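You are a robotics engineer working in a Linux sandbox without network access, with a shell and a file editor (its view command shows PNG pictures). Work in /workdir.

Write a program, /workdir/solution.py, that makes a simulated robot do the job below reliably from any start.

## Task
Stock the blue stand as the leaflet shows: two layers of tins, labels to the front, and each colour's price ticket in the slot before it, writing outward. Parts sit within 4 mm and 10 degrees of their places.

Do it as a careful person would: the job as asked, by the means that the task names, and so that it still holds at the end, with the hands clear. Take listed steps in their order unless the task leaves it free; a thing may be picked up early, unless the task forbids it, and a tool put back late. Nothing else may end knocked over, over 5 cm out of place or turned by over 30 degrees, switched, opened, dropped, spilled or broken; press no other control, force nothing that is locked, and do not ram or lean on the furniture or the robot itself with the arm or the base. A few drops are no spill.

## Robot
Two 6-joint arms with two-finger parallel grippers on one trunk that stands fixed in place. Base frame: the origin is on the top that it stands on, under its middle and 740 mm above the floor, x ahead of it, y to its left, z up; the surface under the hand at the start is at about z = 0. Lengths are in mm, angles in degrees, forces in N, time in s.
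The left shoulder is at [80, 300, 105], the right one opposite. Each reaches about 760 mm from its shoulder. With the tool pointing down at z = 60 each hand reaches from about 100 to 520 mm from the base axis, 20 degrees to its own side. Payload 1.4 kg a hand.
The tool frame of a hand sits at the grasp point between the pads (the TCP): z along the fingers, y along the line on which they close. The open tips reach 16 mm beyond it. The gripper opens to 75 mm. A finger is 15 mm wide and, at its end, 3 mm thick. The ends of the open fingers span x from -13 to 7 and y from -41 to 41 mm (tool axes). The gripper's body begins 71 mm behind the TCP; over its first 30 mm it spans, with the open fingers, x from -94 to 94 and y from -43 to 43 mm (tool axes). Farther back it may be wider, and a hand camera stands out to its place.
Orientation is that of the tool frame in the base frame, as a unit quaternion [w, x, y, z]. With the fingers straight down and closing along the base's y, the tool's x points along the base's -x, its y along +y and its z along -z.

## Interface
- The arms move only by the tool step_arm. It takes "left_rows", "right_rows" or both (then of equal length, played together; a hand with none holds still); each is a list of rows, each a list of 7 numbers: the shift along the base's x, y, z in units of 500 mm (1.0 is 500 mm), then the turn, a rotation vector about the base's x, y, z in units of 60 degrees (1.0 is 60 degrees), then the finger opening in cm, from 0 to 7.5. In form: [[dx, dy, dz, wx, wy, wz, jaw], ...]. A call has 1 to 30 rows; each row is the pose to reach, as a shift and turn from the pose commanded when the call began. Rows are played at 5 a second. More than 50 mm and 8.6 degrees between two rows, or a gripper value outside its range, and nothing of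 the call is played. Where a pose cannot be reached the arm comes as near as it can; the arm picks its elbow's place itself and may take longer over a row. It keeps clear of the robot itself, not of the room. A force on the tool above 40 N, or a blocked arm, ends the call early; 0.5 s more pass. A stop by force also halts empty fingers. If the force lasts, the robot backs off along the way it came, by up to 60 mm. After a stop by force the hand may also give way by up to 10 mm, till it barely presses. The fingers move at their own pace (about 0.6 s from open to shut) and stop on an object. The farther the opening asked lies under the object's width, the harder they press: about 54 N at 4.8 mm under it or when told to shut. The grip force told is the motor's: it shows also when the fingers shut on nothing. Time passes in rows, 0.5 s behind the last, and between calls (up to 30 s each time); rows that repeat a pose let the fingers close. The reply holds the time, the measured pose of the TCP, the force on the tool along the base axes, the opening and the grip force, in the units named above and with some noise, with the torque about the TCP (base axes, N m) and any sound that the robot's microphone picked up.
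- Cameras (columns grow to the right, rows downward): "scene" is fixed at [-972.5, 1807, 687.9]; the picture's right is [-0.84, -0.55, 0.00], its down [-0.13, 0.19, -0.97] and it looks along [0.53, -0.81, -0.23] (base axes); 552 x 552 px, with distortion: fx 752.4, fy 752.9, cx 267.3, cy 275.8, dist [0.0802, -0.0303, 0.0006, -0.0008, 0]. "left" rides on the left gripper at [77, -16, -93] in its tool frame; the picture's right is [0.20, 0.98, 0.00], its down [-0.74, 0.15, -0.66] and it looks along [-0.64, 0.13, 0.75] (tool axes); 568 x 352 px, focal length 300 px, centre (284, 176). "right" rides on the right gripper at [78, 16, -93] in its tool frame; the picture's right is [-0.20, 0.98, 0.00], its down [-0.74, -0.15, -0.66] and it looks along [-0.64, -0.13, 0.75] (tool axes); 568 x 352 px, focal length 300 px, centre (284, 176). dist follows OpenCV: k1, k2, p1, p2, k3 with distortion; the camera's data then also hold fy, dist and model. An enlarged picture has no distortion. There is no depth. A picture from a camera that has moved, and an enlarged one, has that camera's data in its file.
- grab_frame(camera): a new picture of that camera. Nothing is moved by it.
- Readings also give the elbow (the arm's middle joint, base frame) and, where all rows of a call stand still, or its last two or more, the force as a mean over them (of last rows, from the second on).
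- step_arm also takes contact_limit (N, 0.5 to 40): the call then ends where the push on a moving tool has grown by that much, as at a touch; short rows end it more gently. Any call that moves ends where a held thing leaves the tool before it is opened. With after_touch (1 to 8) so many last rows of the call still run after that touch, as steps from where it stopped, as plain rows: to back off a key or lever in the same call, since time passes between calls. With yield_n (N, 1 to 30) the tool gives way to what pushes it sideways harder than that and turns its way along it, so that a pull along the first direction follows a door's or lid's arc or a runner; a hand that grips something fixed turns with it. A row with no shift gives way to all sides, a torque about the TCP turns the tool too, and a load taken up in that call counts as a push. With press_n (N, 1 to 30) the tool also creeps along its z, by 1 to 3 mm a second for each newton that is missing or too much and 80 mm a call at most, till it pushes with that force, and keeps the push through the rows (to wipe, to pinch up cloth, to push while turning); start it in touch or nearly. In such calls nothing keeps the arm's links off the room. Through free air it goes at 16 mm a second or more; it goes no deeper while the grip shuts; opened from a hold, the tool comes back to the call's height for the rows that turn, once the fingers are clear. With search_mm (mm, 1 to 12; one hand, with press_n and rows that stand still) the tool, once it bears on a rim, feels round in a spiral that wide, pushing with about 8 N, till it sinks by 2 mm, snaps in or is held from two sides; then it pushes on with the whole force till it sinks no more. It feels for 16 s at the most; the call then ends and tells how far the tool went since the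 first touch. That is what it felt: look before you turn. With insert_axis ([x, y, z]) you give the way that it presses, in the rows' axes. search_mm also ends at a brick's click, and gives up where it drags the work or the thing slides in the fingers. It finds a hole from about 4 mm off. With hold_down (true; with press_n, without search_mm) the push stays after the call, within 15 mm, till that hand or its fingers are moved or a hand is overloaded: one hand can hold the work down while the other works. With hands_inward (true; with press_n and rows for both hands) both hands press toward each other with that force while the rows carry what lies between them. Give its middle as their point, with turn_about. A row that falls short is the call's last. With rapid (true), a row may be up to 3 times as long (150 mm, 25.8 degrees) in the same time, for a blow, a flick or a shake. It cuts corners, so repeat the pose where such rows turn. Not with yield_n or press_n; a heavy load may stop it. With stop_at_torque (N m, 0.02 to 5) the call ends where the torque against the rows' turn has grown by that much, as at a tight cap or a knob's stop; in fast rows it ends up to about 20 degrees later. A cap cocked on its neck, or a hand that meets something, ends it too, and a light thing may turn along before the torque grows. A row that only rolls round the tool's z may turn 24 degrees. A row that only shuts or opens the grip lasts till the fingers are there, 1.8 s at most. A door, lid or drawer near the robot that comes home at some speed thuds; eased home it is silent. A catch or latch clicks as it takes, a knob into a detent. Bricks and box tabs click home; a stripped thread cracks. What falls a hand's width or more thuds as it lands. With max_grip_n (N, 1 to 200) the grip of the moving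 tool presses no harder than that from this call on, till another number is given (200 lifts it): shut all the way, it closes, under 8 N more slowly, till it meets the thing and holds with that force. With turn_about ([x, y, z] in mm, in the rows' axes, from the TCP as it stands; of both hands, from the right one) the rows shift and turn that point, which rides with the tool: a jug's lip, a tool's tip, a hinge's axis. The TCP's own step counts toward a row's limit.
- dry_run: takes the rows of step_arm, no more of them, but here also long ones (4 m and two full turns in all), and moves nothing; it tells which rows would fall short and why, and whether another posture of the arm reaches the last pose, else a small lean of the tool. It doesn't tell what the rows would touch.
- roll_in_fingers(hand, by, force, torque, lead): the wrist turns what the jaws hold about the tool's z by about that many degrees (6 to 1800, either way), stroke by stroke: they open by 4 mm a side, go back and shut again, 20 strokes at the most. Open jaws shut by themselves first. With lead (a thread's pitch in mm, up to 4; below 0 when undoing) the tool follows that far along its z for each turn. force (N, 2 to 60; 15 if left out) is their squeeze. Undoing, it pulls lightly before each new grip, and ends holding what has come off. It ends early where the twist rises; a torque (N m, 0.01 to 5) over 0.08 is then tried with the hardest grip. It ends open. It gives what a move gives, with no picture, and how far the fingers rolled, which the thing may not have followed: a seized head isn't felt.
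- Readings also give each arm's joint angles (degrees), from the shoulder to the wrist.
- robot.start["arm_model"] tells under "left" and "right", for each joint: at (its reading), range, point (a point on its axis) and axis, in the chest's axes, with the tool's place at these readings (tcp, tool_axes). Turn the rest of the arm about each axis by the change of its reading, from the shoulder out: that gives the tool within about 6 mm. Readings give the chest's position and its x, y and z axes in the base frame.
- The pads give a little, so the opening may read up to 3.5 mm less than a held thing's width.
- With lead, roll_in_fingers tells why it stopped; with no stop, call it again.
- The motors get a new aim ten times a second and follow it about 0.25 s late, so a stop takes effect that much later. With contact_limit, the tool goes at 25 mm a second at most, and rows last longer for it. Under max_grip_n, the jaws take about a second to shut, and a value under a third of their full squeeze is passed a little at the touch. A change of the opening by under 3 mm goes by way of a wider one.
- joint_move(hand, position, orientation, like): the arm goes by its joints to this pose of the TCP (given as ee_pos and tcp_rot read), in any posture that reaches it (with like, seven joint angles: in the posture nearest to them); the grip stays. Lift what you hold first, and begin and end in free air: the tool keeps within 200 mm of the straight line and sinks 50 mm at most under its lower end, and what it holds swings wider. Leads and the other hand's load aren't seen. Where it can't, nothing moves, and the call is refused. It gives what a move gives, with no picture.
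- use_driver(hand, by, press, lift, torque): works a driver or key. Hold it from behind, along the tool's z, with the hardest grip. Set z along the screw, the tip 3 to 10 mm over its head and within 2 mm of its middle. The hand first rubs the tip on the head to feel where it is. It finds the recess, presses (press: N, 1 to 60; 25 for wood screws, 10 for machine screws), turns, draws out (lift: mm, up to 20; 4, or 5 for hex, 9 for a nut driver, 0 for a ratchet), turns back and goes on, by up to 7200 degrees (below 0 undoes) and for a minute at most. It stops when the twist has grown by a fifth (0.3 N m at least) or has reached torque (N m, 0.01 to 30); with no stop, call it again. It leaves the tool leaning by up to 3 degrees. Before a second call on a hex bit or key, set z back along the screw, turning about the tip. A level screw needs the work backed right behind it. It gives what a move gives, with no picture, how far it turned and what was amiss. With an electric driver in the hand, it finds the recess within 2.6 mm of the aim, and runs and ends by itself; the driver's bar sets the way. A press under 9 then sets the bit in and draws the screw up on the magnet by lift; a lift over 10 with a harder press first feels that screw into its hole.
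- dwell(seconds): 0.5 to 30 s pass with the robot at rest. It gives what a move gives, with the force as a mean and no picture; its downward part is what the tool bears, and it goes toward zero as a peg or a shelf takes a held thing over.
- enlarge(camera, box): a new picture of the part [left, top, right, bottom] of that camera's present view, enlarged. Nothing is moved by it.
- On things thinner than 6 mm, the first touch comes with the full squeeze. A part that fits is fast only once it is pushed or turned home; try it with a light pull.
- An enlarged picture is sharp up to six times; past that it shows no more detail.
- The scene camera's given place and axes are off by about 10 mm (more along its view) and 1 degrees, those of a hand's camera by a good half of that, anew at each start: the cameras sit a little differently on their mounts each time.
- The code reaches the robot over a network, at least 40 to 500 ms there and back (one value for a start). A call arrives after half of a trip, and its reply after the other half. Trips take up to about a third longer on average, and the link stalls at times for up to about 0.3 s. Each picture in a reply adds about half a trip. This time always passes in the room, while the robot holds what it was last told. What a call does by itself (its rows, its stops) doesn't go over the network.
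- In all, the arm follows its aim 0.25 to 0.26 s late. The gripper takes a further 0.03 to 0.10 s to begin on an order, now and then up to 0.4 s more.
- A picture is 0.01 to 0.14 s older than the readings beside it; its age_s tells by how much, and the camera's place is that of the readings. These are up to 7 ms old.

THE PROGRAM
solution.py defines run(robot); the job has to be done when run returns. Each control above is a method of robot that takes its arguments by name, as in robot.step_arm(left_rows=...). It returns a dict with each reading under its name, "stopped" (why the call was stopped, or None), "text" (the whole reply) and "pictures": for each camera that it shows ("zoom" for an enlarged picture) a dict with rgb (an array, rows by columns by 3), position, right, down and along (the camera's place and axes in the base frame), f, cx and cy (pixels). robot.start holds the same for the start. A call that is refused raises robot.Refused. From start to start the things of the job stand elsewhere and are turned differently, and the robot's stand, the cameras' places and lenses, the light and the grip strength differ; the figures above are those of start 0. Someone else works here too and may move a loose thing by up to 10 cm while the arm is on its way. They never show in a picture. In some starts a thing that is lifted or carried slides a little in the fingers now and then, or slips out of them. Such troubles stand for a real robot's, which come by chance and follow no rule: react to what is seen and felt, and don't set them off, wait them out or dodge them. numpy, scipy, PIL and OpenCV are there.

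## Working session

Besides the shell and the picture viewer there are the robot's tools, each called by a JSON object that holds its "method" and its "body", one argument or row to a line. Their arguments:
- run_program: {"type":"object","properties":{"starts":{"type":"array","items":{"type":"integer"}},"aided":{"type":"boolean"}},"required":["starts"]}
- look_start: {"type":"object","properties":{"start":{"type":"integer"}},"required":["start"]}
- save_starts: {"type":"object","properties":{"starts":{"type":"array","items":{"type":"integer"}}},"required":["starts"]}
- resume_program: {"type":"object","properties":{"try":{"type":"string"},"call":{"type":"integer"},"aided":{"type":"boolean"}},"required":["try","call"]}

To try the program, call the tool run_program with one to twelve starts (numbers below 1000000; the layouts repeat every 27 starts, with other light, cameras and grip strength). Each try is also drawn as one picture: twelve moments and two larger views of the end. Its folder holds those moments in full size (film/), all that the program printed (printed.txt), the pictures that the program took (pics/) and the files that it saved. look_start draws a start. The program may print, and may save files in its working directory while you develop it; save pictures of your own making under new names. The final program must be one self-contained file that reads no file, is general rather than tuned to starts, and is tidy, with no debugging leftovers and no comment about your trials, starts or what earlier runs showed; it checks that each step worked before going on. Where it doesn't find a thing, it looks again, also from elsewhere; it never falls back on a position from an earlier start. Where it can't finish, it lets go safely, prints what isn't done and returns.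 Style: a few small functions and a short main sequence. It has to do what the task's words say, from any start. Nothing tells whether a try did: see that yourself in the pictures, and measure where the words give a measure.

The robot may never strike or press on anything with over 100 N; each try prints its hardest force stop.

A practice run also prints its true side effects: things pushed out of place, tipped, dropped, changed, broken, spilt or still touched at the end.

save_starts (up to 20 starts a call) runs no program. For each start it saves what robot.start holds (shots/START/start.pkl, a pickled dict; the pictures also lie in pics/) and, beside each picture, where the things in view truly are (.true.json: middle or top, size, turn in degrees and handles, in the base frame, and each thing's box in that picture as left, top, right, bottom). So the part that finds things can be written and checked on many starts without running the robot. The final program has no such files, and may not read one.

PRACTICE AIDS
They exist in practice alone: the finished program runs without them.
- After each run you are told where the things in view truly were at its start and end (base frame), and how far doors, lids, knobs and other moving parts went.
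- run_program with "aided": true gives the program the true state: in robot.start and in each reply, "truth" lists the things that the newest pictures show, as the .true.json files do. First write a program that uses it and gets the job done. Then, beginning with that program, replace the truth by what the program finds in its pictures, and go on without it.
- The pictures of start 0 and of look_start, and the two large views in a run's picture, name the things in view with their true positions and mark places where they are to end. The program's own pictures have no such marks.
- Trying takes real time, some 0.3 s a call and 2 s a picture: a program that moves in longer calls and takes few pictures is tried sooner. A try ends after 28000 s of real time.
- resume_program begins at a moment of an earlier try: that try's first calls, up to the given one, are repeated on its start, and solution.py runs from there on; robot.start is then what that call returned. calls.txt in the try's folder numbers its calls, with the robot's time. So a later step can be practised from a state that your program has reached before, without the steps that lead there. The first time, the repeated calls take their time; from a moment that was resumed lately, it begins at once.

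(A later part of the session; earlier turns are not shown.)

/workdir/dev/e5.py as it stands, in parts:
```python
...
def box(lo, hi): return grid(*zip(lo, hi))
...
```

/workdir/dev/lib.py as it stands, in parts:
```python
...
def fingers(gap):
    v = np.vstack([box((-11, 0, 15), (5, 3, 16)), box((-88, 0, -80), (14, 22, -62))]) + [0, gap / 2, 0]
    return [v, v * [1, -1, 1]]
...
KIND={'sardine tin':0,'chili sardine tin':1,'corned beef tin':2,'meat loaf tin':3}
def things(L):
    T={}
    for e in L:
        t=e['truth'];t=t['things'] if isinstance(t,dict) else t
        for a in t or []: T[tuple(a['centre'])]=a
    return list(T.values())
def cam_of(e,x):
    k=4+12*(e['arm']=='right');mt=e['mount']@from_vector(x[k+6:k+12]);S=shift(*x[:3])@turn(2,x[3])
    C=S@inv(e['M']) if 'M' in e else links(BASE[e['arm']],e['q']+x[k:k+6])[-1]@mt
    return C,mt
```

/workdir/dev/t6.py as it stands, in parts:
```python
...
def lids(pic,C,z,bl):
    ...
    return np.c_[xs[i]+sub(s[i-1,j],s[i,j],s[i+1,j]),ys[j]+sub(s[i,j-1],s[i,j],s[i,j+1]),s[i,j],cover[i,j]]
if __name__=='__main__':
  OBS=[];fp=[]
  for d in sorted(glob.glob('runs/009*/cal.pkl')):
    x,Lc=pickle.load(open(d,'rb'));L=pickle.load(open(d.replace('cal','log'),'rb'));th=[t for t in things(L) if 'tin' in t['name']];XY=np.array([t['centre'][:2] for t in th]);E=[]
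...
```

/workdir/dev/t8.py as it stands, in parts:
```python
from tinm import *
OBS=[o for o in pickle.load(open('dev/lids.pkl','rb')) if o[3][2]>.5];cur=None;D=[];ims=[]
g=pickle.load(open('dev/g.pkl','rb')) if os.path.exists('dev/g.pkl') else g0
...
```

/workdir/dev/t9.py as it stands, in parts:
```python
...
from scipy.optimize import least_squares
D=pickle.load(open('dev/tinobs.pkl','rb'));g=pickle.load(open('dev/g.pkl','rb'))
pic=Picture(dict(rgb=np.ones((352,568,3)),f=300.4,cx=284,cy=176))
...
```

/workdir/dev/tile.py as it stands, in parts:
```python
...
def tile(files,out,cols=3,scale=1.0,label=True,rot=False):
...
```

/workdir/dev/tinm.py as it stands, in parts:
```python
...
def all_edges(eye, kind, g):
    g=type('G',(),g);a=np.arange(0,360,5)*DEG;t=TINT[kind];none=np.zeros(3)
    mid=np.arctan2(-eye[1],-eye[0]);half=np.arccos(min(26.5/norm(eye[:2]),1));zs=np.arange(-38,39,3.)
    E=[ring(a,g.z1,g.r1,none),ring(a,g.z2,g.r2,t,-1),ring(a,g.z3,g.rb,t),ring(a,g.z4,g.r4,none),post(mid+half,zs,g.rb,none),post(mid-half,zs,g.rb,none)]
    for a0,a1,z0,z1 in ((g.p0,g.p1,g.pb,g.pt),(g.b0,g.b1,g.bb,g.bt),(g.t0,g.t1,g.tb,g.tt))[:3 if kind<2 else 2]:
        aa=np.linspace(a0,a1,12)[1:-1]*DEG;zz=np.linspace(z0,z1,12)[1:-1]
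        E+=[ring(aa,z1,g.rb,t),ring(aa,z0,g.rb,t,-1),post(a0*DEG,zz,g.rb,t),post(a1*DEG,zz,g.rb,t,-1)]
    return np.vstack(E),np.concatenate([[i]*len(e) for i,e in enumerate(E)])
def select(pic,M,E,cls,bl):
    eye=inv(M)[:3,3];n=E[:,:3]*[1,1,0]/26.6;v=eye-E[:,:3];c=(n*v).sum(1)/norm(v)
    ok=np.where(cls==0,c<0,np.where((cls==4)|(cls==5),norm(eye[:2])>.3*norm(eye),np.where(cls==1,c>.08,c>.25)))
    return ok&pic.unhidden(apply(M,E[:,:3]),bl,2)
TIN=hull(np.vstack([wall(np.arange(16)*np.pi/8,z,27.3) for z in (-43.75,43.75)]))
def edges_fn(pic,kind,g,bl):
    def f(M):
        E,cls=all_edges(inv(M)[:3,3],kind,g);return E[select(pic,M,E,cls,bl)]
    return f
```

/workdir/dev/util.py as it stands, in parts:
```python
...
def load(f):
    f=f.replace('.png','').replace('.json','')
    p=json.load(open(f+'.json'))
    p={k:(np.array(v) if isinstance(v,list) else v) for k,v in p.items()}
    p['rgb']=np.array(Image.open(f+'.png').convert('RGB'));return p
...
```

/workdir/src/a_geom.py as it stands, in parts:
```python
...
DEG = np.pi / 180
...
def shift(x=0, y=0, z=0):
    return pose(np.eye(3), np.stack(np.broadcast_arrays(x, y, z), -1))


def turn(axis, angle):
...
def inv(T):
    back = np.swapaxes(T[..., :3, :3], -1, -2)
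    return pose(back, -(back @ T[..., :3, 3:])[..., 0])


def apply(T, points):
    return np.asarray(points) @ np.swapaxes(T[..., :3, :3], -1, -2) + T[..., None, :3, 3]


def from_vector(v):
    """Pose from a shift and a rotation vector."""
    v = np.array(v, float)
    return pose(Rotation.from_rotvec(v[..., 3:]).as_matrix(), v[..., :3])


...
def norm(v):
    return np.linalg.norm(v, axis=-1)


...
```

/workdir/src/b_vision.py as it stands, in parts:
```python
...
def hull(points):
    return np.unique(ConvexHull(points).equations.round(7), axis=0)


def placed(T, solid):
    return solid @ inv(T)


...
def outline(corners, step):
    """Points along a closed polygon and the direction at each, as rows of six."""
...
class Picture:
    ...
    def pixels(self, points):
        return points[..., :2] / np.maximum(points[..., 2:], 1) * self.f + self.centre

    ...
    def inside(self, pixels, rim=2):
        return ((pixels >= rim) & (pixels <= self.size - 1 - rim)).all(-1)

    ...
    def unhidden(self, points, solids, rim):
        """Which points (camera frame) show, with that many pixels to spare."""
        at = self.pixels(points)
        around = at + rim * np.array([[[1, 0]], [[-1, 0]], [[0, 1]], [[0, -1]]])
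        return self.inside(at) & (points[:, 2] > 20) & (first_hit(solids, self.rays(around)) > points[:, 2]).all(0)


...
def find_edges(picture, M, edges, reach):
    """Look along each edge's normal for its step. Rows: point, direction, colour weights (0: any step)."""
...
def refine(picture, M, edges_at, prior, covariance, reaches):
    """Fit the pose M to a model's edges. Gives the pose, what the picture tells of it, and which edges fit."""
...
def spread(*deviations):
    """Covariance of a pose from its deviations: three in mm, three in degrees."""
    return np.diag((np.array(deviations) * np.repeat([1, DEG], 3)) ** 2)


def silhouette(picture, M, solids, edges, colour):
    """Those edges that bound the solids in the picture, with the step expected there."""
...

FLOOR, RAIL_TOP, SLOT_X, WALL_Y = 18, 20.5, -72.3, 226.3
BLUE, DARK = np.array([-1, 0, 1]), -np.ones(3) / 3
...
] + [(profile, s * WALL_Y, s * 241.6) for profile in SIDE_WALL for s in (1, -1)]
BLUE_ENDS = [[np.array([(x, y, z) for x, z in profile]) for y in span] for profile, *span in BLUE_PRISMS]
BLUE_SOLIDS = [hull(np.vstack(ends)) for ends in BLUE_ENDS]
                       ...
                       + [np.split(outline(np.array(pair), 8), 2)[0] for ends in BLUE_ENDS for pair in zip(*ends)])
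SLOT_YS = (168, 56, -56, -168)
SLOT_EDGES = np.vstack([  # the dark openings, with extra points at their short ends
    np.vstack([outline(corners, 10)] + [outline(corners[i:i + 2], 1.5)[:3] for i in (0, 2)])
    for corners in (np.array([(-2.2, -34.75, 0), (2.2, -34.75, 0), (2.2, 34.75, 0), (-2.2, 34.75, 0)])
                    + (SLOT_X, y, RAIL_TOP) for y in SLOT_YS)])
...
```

```bash
cd /workdir; cat > dev/ba2.py <<'E'
from tinm import *
G0=dict(F=18,rf=-81.3,rb=-63.1,rh=20.5,r0=0,L=242,si=30,st=33,so=38.1,sh=21,si2=30,st2=33,so2=38.4,sh2=22,wi=226.3,wo=241.6,wf=-59.9,wh=40.3,wk=20.8,wkh=48.8,wk2=51,wh2=84.1,wb=64.6,cf=60.6,cb=75.2,c0=85.5,c1=98,cr=1.2,cL=240.8,sx=-72.3,sw=2.2,sl=34.75,sp=112,sz=20.5,yc=0,w0=18)
def prisms(g):
    g=type('G',(),g);F=g.F
    W=([(g.wf,F),(g.wf,g.wh),(g.wk,g.wkh),(g.wb,g.wkh),(g.wb,F)],[(g.wk,g.wkh),(g.wk2,g.wh2),(g.wb,g.wh2),(g.wb,g.wkh)])
    P=[([(g.rf,g.r0),(g.rf,g.rh),(g.rb,g.rh),(g.rb,F)],-g.L,g.L),([(-g.so,F),(-g.so,g.sh),(-g.st,g.sh),(-g.si,F)],-g.wi,g.wi),([(g.so2,F),(g.so2,g.sh2),(g.st2,g.sh2),(g.si2,F)],-g.wi,g.wi),
     ([(g.cf+g.cr,g.c0),(g.cf,g.c0+g.cr),(g.cf,g.c1-g.cr),(g.cf+g.cr,g.c1),(g.cb-g.cr,g.c1),(g.cb,g.c1-g.cr),(g.cb,g.c0)],-g.cL,g.cL)]+[(p,s*g.wi,s*g.wo) for p in W for s in (1,-1)]
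    ends=[[np.array([(x,y+g.yc,z) for x,z in p]) for y in span] for p,*span in P]
    seg=[(a,b) for e in ends for c in e for a,b in zip(c,np.roll(c,-1,0))]+[pr for e in ends for pr in zip(*e)];n=len(seg)
    for y in (1.5,.5,-.5,-1.5):
        c=np.array([(-g.sw,-g.sl,0),(g.sw,-g.sl,0),(g.sw,g.sl,0),(-g.sw,g.sl,0)])+(g.sx,y*g.sp+g.yc,g.sz);seg+=list(zip(c,np.roll(c,-1,0)))
    return ends,np.array(seg),n
_,S0,NB=prisms(G0);ln=norm(S0[:,1]-S0[:,0]);cnt=np.where(np.arange(len(S0))>=NB,np.where(ln<8,3,7),(ln/7).astype(int)+(ln>2))
SI=np.repeat(np.arange(len(S0)),cnt);SF=np.concatenate([(np.arange(c)+.5)/c for c in cnt])
def pts(g):
    S=prisms(g)[1][SI];d=S[:,1]-S[:,0];return np.c_[S[:,0]+d*SF[:,None],d/norm(d)[:,None]]
def sedges(pic,M,g,bl,E,sol):
    E=np.c_[E,np.arange(len(E))];b=E[SI<NB];s=E[SI>=NB];s=s[pic.unhidden(apply(M,s[:,:3]+[0,0,1]),[placed(M,x) for x in sol[3:]],0)]
    b=b[pic.inside(pic.pixels(apply(M,b[:,:3])))];b=silhouette(pic,M,sol,b,BLUE);A=np.vstack([b,np.c_[s,np.tile(DARK,(len(s),1))]])
    A=A[pic.unhidden(apply(M,A[:,:3]),bl,4)];return np.delete(A,6,1),A[:,6].astype(int)
if __name__=='__main__':
  G=pickle.load(open('dev/G2.pkl','rb')) if os.path.exists('dev/G2.pkl') else G0;gt=pickle.load(open('dev/g.pkl','rb'))
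  E=pts(G);sol=[hull(np.vstack(e)) for e in prisms(G)[0]];LID=pickle.load(open('dev/lids.pkl','rb'));D=[]
  for d in sorted(glob.glob('runs/009*/cal.pkl')):
    x,Lc=pickle.load(open(d,'rb'));L=pickle.load(open(d.replace('cal','log'),'rb'));W=shift(-310,-round(x[1]/50)*50)
    th=[t for t in things(L) if 'tin' in t['name']];TT=[W@shift(*t['centre'][:2],47.5)@turn(2,(t['yaw']+90)*DEG) for t in th]
    for n,(e,ec) in enumerate(zip(L,Lc)):
        if 'M' not in ec or np.sqrt(np.diag(np.linalg.inv(ec['H']+1e-9*np.eye(6)))[:3]).max()>2: continue
        pic=Picture(e['pic']);mt=cam_of(ec,x)[1];M=ec['M'];fb=[placed(inv(mt),hull(f)) for f in fingers(75)]+[placed(inv(mt),hull(box((-90,-60,-105),(0,60,-72))))]
        bl=fb+[placed(M@T,TIN) for T in TT]
        M,H,ok=refine(pic,M,lambda M:sedges(pic,M,G,bl,E,sol)[0],M,spread(5,5,5,1,1,1),(4,2,2));A,idx=sedges(pic,M,G,bl,E,sol);f,tg,nn=find_edges(pic,M,A,2)
        o=dict(M=M,idx=idx[f],tg=tg[f],n=nn[f],X=np.zeros((0,3)),d=d,i=n)
        for t,T in zip(th,TT):
            l=[b for b in LID if b[0]==d and b[1]==n and b[2]['centre']==t['centre'] and b[3][2]>.5]
            if not l: continue
            k=KIND[t['name']];b2=fb+[placed(M@U,TIN) for U in TT if U is not T];M1=M@T
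            M1,H,ok=refine(pic,M1,edges_fn(pic,k,gt,b2),M1,spread(3,3,2,.3,.3,.5),(5,3,2));TE,cls=all_edges(inv(M1)[:3,3],k,gt);s=select(pic,M1,TE,cls,b2)&((cls!=1)|(k<2))&(cls!=3)
            if s.sum()<30: continue
            f,tg,nn=find_edges(pic,M1,TE[s],2);f&=np.arange(len(f))%2==0;o['X']=np.vstack([o['X'],apply(T,TE[s][f,:3])]);o['tg']=np.vstack([o['tg'],tg[f]]);o['n']=np.vstack([o['n'],nn[f]])
        D.append(o)
  keys=list(G0);v=np.array([G[k] for k in keys],float);v0=np.array([G0[k] for k in keys]);sig=np.array([.01 if k=='yc' else 1.5 for k in keys])
  for it in range(4):
    P=pts(dict(zip(keys,v)))[:,:3];dP=np.array([pts(dict(zip(keys,v+e*1e-3)))[:,:3]-P for e in np.eye(len(v))])*1e3;A=np.diag(1/sig**2)*10;b=-A@(v-v0);R=[]
    for o in D:
        X=np.vstack([P[o['idx']],o['X']]);Q=apply(o['M'],X);r=((o['tg']-pic.pixels(Q))*o['n']).sum(1);nn=o['n'];m=len(o['idx'])
        push=np.c_[nn,-(nn*Q[:,:2]).sum(1)/Q[:,2]]*pic.f/Q[:,2:]@o['M'][:3,:3];Jp=np.c_[push,np.cross(X,push)];Jg=np.zeros((len(r),len(v)));Jg[:m]=(dP[:,o['idx']]*push[:m]).sum(-1).T
        w=1/(1+(r/np.where(np.arange(len(r))<m,.4,1.))**2);Hp=np.linalg.inv(Jp.T*w@Jp+1e-4*np.eye(6));K=Jg.T*w@Jp;bp=Jp.T@(w*r);A+=Jg.T*w@Jg-K@Hp@K.T;b+=Jg.T@(w*r)-K@Hp@bp;o['tmp']=Hp,K,bp;R.append((r[:m],r[m:]))
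    dv=np.linalg.solve(A,b);v+=dv
    for o in D: Hp,K,bp=o['tmp'];o['M']=o['M']@from_vector(Hp@(bp-K.T@dv))
    print(len(D),[np.median(abs(np.concatenate([r[i] for r in R]))).round(3) for i in (0,1)])
  sd=np.sqrt(np.diag(np.linalg.inv(A)));print(' '.join('%s=%.2f(%.2f)'%a for a in zip(keys,v,sd)));pickle.dump(dict(zip(keys,v)),open('dev/G2.pkl','wb'))
E
rm -f dev/G2.pkl; time python3 dev/ba2.py; python3 dev/ba2.py
```

```text
262 [np.float64(0.112), np.float64(1.37)]
262 [np.float64(0.101), np.float64(0.502)]
262 [np.float64(0.103), np.float64(0.401)]
262 [np.float64(0.103), np.float64(0.378)]
F=19.15(0.06) rf=-80.99(0.03) rb=-62.83(0.03) rh=21.21(0.09) r0=1.10(0.11) L=240.13(0.07) si=30.51(0.03) st=33.00(0.47) so=37.95(0.03) sh=22.20(0.28) si2=29.59(0.04) st2=33.00(0.47) so2=38.18(0.05) sh2=22.45(0.09) wi=224.15(0.03) wo=239.71(0.04) wf=-59.37(0.05) wh=41.35(0.11) wk=20.33(0.19) wkh=49.50(0.12) wk2=50.46(0.18) wh2=84.17(0.13) wb=63.19(0.07) cf=59.96(0.06) cb=74.44(0.06) c0=86.32(0.13) c1=97.96(0.11) cr=0.75(0.11) cL=238.84(0.08) sx=-72.40(0.03) sw=2.48(0.01) sl=34.26(0.02) sp=110.95(0.03) sz=21.04(0.07) yc=0.00(0.00) w0=18.00(0.47)
262 [np.float64(0.093), np.float64(0.475)]
262 [np.float64(0.097), np.float64(0.379)]
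262 [np.float64(0.099), np.float64(0.364)]
262 [np.float64(0.1), np.float64(0.359)]
F=19.06(0.06) rf=-80.94(0.03) rb=-62.78(0.03) rh=21.04(0.08) r0=1.04(0.11) L=240.08(0.07) si=30.49(0.03) st=33.00(0.47) so=37.91(0.03) sh=22.09(0.28) si2=29.61(0.04) st2=33.00(0.47) so2=38.19(0.05) sh2=22.37(0.09) wi=224.09(0.03) wo=239.66(0.04) wf=-59.29(0.05) wh=41.24(0.11) wk=20.30(0.19) wkh=49.41(0.12) wk2=50.37(0.17) wh2=84.04(0.12) wb=63.12(0.06) cf=59.93(0.06) cb=74.38(0.06) c0=86.28(0.13) c1=97.80(0.11) cr=0.66(0.10) cL=238.82(0.08) sx=-72.39(0.03) sw=2.50(0.01) sl=34.26(0.02) sp=110.92(0.03) sz=20.95(0.07) yc=0.00(0.00) w0=18.00(0.47)
real	1m14.226s
user	1m16.174s
sys	0m0.266s
```

```bash
cd /workdir; python3 - <<'E'
s=open('/workdir/src/b_vision.py').read()
a=s.index('FLOOR, RAIL_TOP');b=s.index('BLUE_ENDS =')
s=s[:a]+'''FLOOR, RAIL_TOP, SLOT_X, WALL_Y, PITCH = 18, 20, -72, 224.1, 55.5
BLUE, DARK = np.array([-1, 0, 1]), -np.ones(3) / 3
SIDE_WALL = ([(-58.9, 18), (-58.9, 40.2), (20.7, 48.4), (63.6, 48.4), (63.6, 18)],
             [(20.7, 48.4), (50.8, 83), (63.6, 83), (63.6, 48.4)])
BLUE_PRISMS = [  # profile in x and z, from y, to y
    ([(-80.5, 0), (-80.5, RAIL_TOP), (-62.3, RAIL_TOP), (-62.3, 18)], -240, 240),
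    ([(-37.5, 18), (-37.5, 21.1), (-32.6, 21.1), (-30, 18)], -WALL_Y, WALL_Y),
    ([(38.6, 18), (38.6, 21.4), (33.4, 21.4), (30, 18)], -WALL_Y, WALL_Y),
    ([(61.1, 85.3), (60.4, 86), (60.4, 96.1), (61.1, 96.8), (74.1, 96.8), (74.8, 96.1), (74.8, 85.3)], -238.8, 238.8),
] + [(profile, s * WALL_Y, s * 239.7) for profile in SIDE_WALL for s in (1, -1)]
'''+s[b:]
s=s.replace("SLOT_YS = (168, 56, -56, -168)","SLOT_YS = PITCH * np.array([3, 1, -1, -3])").replace("[(-2.2, -34.75, 0), (2.2, -34.75, 0), (2.2, 34.75, 0), (-2.2, 34.75, 0)]","[(-2.5, -34.25, 0), (2.5, -34.25, 0), (2.5, 34.25, 0), (-2.5, 34.25, 0)]").replace("outline(corners[i:i + 2], 1.5)[:3]","outline(corners[i:i + 2], 2)[:3]")
open('/workdir/src/b_vision.py','w').write(s)
E
export OMP_NUM_THREADS=1; (python3 dev/t4.py runs/009_start{0,2,6,9,14} > dev/o1.txt &  python3 dev/t4.py runs/009_start{16,18,21,24} > dev/o2.txt; wait); cat dev/o1.txt dev/o2.txt | grep runs
python3 dev/t5.py "[[],['st'],['tilt'],['flex'],['flex','st'],['flex','tilt'],['flex','sc'],['flex','dirn'],['flex','skew'],['flex','lens'],['flex','sin'],['flex','play']]"
```

```text
 runs/009_start0 [308.47 -59.28   0.74] -1.2969950885069825 [-1.11  0.27 -0.08 -1.11  0.49 -3.76] [-0.9   5.18 -3.07] [-0.58  0.32 -0.18] [-0.84  0.01  0.44  1.24  1.3  -4.69] [-3.82  1.6  -1.03] [-0.41  0.25 -0.2 ]
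 runs/009_start2 [ 299.36 -149.39    1.1 ] 0.06946764374527627 [0.17 0.05 1.01 2.01 0.2  0.28] [-6.76 -1.93  7.08] [-0.35  0.07  0.46] [ 0.22 -0.54  1.    1.94  0.41  0.94] [  1.33   2.48 -14.34] [-0.51 -0.16 -0.12]
 runs/009_start6 [ 312.24 -143.23    0.45] 0.9274778234879765 [ 0.36  0.4   0.39  0.92 -2.08  3.1 ] [-0.16  2.47  0.89] [-0.16 -0.29  0.16] [ 1.07  0.55 -0.16 -1.26 -0.47 -0.69] [ 3.25 -6.22 -0.82] [-0.24  0.09 -0.21]
 runs/009_start9 [ 317.68 -149.06    0.78] 0.5178302441349897 [ 0.95  0.67  0.1  -0.91  1.01 -0.77] [-3.97 -2.54 -2.14] [-0.63 -0.34 -0.17] [ 0.68 -0.01 -0.02 -2.12  0.12 -2.7 ] [ 2.18 -1.68 -6.19] [-0.57  0.4  -0.16]
 runs/009_start14 [306.18 -42.84   0.25] 1.357534703597815 [ 0.52  0.55  0.44  2.36 -3.13 -1.06] [-3.35 -4.71  7.03] [-0.09  0.24  0.25] [ 2.63  0.18 -0.21 -0.55  2.35 -1.78] [-3.43  1.86  0.04] [ 0.31 -0.27 -0.28]
 runs/009_start16 [ 320.53 -141.      0.37] 1.6841339416812735 [ 1.22  0.19  0.45  0.13 -1.94 -0.06] [-4.82 -0.92 -7.6 ] [-0.13  0.06  0.33] [ 2.55  0.09 -0.01 -3.79  1.94  0.73] [ 1.91 -2.42  3.04] [0.23 0.26 0.22]
 runs/009_start18 [ 316.49 -109.3     0.76] -2.6275617793219133 [-2.86  0.41  0.2  -6.66 -0.06  1.14] [ 1.94  2.54 -1.23] [ 0.22 -0.15 -0.09] [-3.26  0.33  0.57  0.25 -1.75  2.79] [ 5.13  1.47 -8.24] [0.46 0.04 0.1 ]
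 runs/009_start21 [294.72 -46.85   1.14] 0.6370814080408561 [ 0.8   0.55  0.81  4.53 -1.04 -1.57] [2.48 1.35 9.79] [-0.48  0.06 -0.33] [ 1.2  -0.04  0.13  3.1   1.49 -0.28] [-4.56 -0.61  0.1 ] [-0.13 -0.1   0.13]
 runs/009_start24 [ 303.99 -161.43    1.16] -2.073998226438631 [-1.62  0.56  0.24 -2.66  1.71 -2.42] [-2.69 -2.06 -2.07] [-0.04 -0.15 -0.29] [-1.78  0.12  0.93  1.92  1.23 -2.13] [ 1.13 -6.11  1.55] [-0.58  0.13 -0.24]
[] ev 324.8 chi 3.00 [2.84 2.57 1.04 0.44 0.46 0.27]
['st'] ev 239.0 chi 1.71 [1.35 1.45 1.05 0.23 0.22 0.18]
    st mean [-0.    1.58] sd [0.53 0.42]
['tilt'] ev 250.6 chi 1.88 [1.31 1.33 1.13 0.22 0.24 0.15]
    tilt mean [ 0.1  -1.15] sd [0.75 0.48]
['flex'] ev 271.4 chi 2.07 [1.74 2.21 1.06 0.37 0.3  0.21]
    flex mean [ 0.    0.97 -0.16  0.37  0.8   0.  ] sd [0.   0.22 0.4  0.26 0.42 0.  ]
['flex', 'st'] ev 222.3 chi 1.29 [1.33 1.31 1.13 0.19 0.22 0.17]
    flex mean [ 0.    0.54 -0.14  0.35  0.85  0.  ] sd [0.   0.23 0.34 0.23 0.39 0.  ]
    st mean [-0.09  1.33] sd [0.48 0.46]
['flex', 'tilt'] ev 224.7 chi 1.33 [1.21 1.28 1.13 0.2  0.21 0.16]
    flex mean [ 0.    0.61 -0.36  0.52  1.01  0.  ] sd [0.   0.22 0.39 0.26 0.38 0.  ]
    tilt mean [ 0.14 -1.32] sd [0.47 0.47]
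['flex', 'sc'] ev 266.5 chi 1.96 [1.67 2.09 1.04 0.36 0.3  0.2 ]
    flex mean [0.   0.71 0.36 0.2  0.77 0.  ] sd [0.   0.26 0.43 0.28 0.41 0.  ]
    sc mean [0.51] sd [0.31]
['flex', 'dirn'] ev 270.1 chi 1.65 [1.51 2.05 1.   0.34 0.26 0.2 ]
    flex mean [0.   0.89 0.01 0.35 0.6  0.  ] sd [0.   0.36 0.42 0.3  0.41 0.  ]
    dirn mean [-0.12  0.06 -0.08 -0.02 -0.1  -0.07] sd [0.17 0.36 0.17 0.16 0.22 0.15]
['flex', 'skew'] ev 252.3 chi 1.56 [1.38 1.8  0.94 0.31 0.26 0.17]
    flex mean [ 0.    0.87 -0.07  0.26  0.52  0.  ] sd [0.   0.23 0.45 0.29 0.58 0.  ]
    skew mean [ 0.02  0.11 -0.   -0.18 -0.21  0.18 -0.55 -0.15  0.    0.2 ] sd [0.18 1.25 1.54 0.39 0.32 0.47 0.65 0.64 0.05 0.23]
['flex', 'lens'] ev 265.2 chi 1.90 [1.69 2.11 1.06 0.35 0.31 0.21]
    flex mean [0.   0.75 0.38 0.29 0.79 0.  ] sd [0.   0.23 0.43 0.31 0.5  0.  ]
    lens mean [-0.5  -0.81  0.11] sd [0.44 0.6  0.62]
['flex', 'sin'] ev 263.3 chi 1.59 [1.56 2.07 0.97 0.33 0.28 0.19]
    flex mean [0.   0.46 0.56 0.14 0.85 0.  ] sd [0.   0.31 0.42 0.41 0.59 0.  ]
    sin mean [-0.3  -0.01  0.54 -0.3   0.01 -0.05  0.02  1.06  0.7   0.34 -0.06 -0.08] sd [0.38 0.31 1.08 0.82 0.52 0.11 0.44 0.95 0.29 0.55 0.82 0.27]
['flex', 'play'] ev 266.9 chi 1.94 [1.72 2.19 1.01 0.36 0.3  0.2 ]
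    flex mean [ 0.    0.94 -0.15  0.43  0.16  0.  ] sd [0.   0.23 0.4  0.25 0.63 0.  ]
    play mean [ 0.   -0.05  0.05 -0.01  0.29  0.  ] sd [0.   0.01 0.03 0.11 0.24 0.  ]
```

```bash
cd /workdir; ls; ls src dev runs; wc -l src/*.py dev/*.py; cat src/a_geom.py
```

```text
dev
pics
runs
shots
solution.py
src
start0
dev:
Cs.pkl
G.pkl
G2.pkl
a.png
arm0.py
b.png
ba.py
ba2.py
c.png
cal.py
e1.py
e2.py
e3.py
e4.py
e5.py
fr.py
g.pkl
kin.py
lib.py
lids.pkl
m0.png
m1.png
m2.png
m3.png
m4.png
mont.py
o1.txt
o2.txt
reach.py
reach2.py
t1.py
t2.py
t3.py
t4.py
t5.py
t6.py
t7.py
t8.py
t9.py
tex.pkl
tile.py
tinm.py
tinobs.pkl
util.py
vis0.py

runs:
002_start1
004_start10
004_start4
005_start4
006_start4
007_start4
008_start13
008_start23
008_start4
009_start0
009_start14
009_start16
009_start18
009_start2
009_start21
009_start24
009_start25
009_start3
009_start34
009_start6
009_start9

src:
a_geom.py
b_vision.py
   96 src/a_geom.py
  190 src/b_vision.py
   32 dev/arm0.py
   45 dev/ba.py
   51 dev/ba2.py
   20 dev/cal.py
   19 dev/e1.py
   22 dev/e2.py
   34 dev/e3.py
   40 dev/e4.py
   80 dev/e5.py
    7 dev/fr.py
   52 dev/kin.py
   24 dev/lib.py
   14 dev/mont.py
   15 dev/reach.py
   10 dev/reach2.py
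   10 dev/t1.py
    9 dev/t2.py
   11 dev/t3.py
   33 dev/t4.py
   42 dev/t5.py
   28 dev/t6.py
   26 dev/t7.py
   30 dev/t8.py
   20 dev/t9.py
   17 dev/tile.py
   28 dev/tinm.py
   23 dev/util.py
  114 dev/vis0.py
 1142 total
"""Stock the blue stand: two layers of tins, labels to the front, then the four price tickets."""
import cv2
import numpy as np
from scipy.ndimage import gaussian_filter1d
from scipy.spatial import ConvexHull
from scipy.spatial.transform import Rotation

DEG = np.pi / 180
RNG = np.random.default_rng(0)


# ---------------------------------------------------------------- poses (4 x 4 matrices, also stacked)

def pose(rotation, position):
    T = np.zeros(np.broadcast_shapes(np.shape(rotation)[:-2], np.shape(position)[:-1]) + (4, 4))
    T[..., :3, :3], T[..., :3, 3], T[..., 3, 3] = rotation, position, 1
    return T


def shift(x=0, y=0, z=0):
    return pose(np.eye(3), np.stack(np.broadcast_arrays(x, y, z), -1))


def turn(axis, angle):
    i, j = (axis + 1) % 3, (axis + 2) % 3
    T = np.tile(np.eye(4), np.shape(angle) + (1, 1))
    T[..., i, i] = T[..., j, j] = np.cos(angle)
    T[..., j, i] = np.sin(angle)
    T[..., i, j] = -T[..., j, i]
    return T


def inv(T):
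    back = np.swapaxes(T[..., :3, :3], -1, -2)
    return pose(back, -(back @ T[..., :3, 3:])[..., 0])


def apply(T, points):
    return np.asarray(points) @ np.swapaxes(T[..., :3, :3], -1, -2) + T[..., None, :3, 3]


def from_vector(v):
    """Pose from a shift and a rotation vector."""
    v = np.array(v, float)
    return pose(Rotation.from_rotvec(v[..., 3:]).as_matrix(), v[..., :3])


def to_vector(T):
    return np.concatenate([T[..., :3, 3], Rotation.from_matrix(T[..., :3, :3]).as_rotvec()], -1)


def norm(v):
    return np.linalg.norm(v, axis=-1)


def grid(*axes):
    return np.stack(np.meshgrid(*axes, indexing='ij'), -1).reshape(-1, len(axes)).astype(float)


# ---------------------------------------------------------------- kinematics

UPPER, FORE, WRIST, TCP = 264.0, 252.2, 74.0, shift(44, 0, 166.3)
CHAIN = [(shift(), 2), (shift(20), 1), (shift(z=UPPER), 1), (shift(z=FORE), 1), (shift(z=WRIST), 0), (shift(), 2)]
LIMITS = np.array([[-140, -80, 5, -74, -75, -118], [140, 110, 155, 101.7, 75, 118]]) * DEG


def links(base, q):
    """The frames of the six joints and, last, of the tool."""
    frames = [base]
    for i, (offset, axis) in enumerate(CHAIN):
        frames.append(frames[-1] @ offset @ turn(axis, q[..., i]))
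    return frames[1:] + [frames[-1] @ TCP]


def joints(base, T):
    """Joint angles for a tool pose; out of reach, the elbow is straight."""
    T = inv(base) @ T @ inv(TCP)
    swing = np.arctan2(T[..., 1, 3], T[..., 0, 3])
    T = turn(2, -swing) @ T
    pitch = np.arctan2(T[..., 0, 2], T[..., 2, 2]) % (2 * np.pi)
    out, up = T[..., 0, 3] - 20 - WRIST * np.sin(pitch), T[..., 2, 3] - WRIST * np.cos(pitch)
    elbow = np.arccos(np.clip((out ** 2 + up ** 2 - UPPER ** 2 - FORE ** 2) / (2 * UPPER * FORE), -1, 1))
    shoulder = np.arctan2(out, up) - np.arctan2(FORE * np.sin(elbow), UPPER + FORE * np.cos(elbow))
    return np.stack([swing, shoulder, elbow, pitch - shoulder - elbow, -np.arcsin(np.clip(T[..., 1, 2], -1, 1)),
                     np.arctan2(T[..., 1, 0], T[..., 1, 1])], -1)


def margin(q):
    """Degrees left to the nearest joint limit."""
    return np.minimum(q - LIMITS[0], LIMITS[1] - q).min(-1) / DEG


def grip(azimuth, tilt):
    """Fingers down, closing level; the camera looks toward azimuth and the fingers lean that way by tilt."""
    return turn(2, azimuth) @ turn(1, np.pi - tilt)
```

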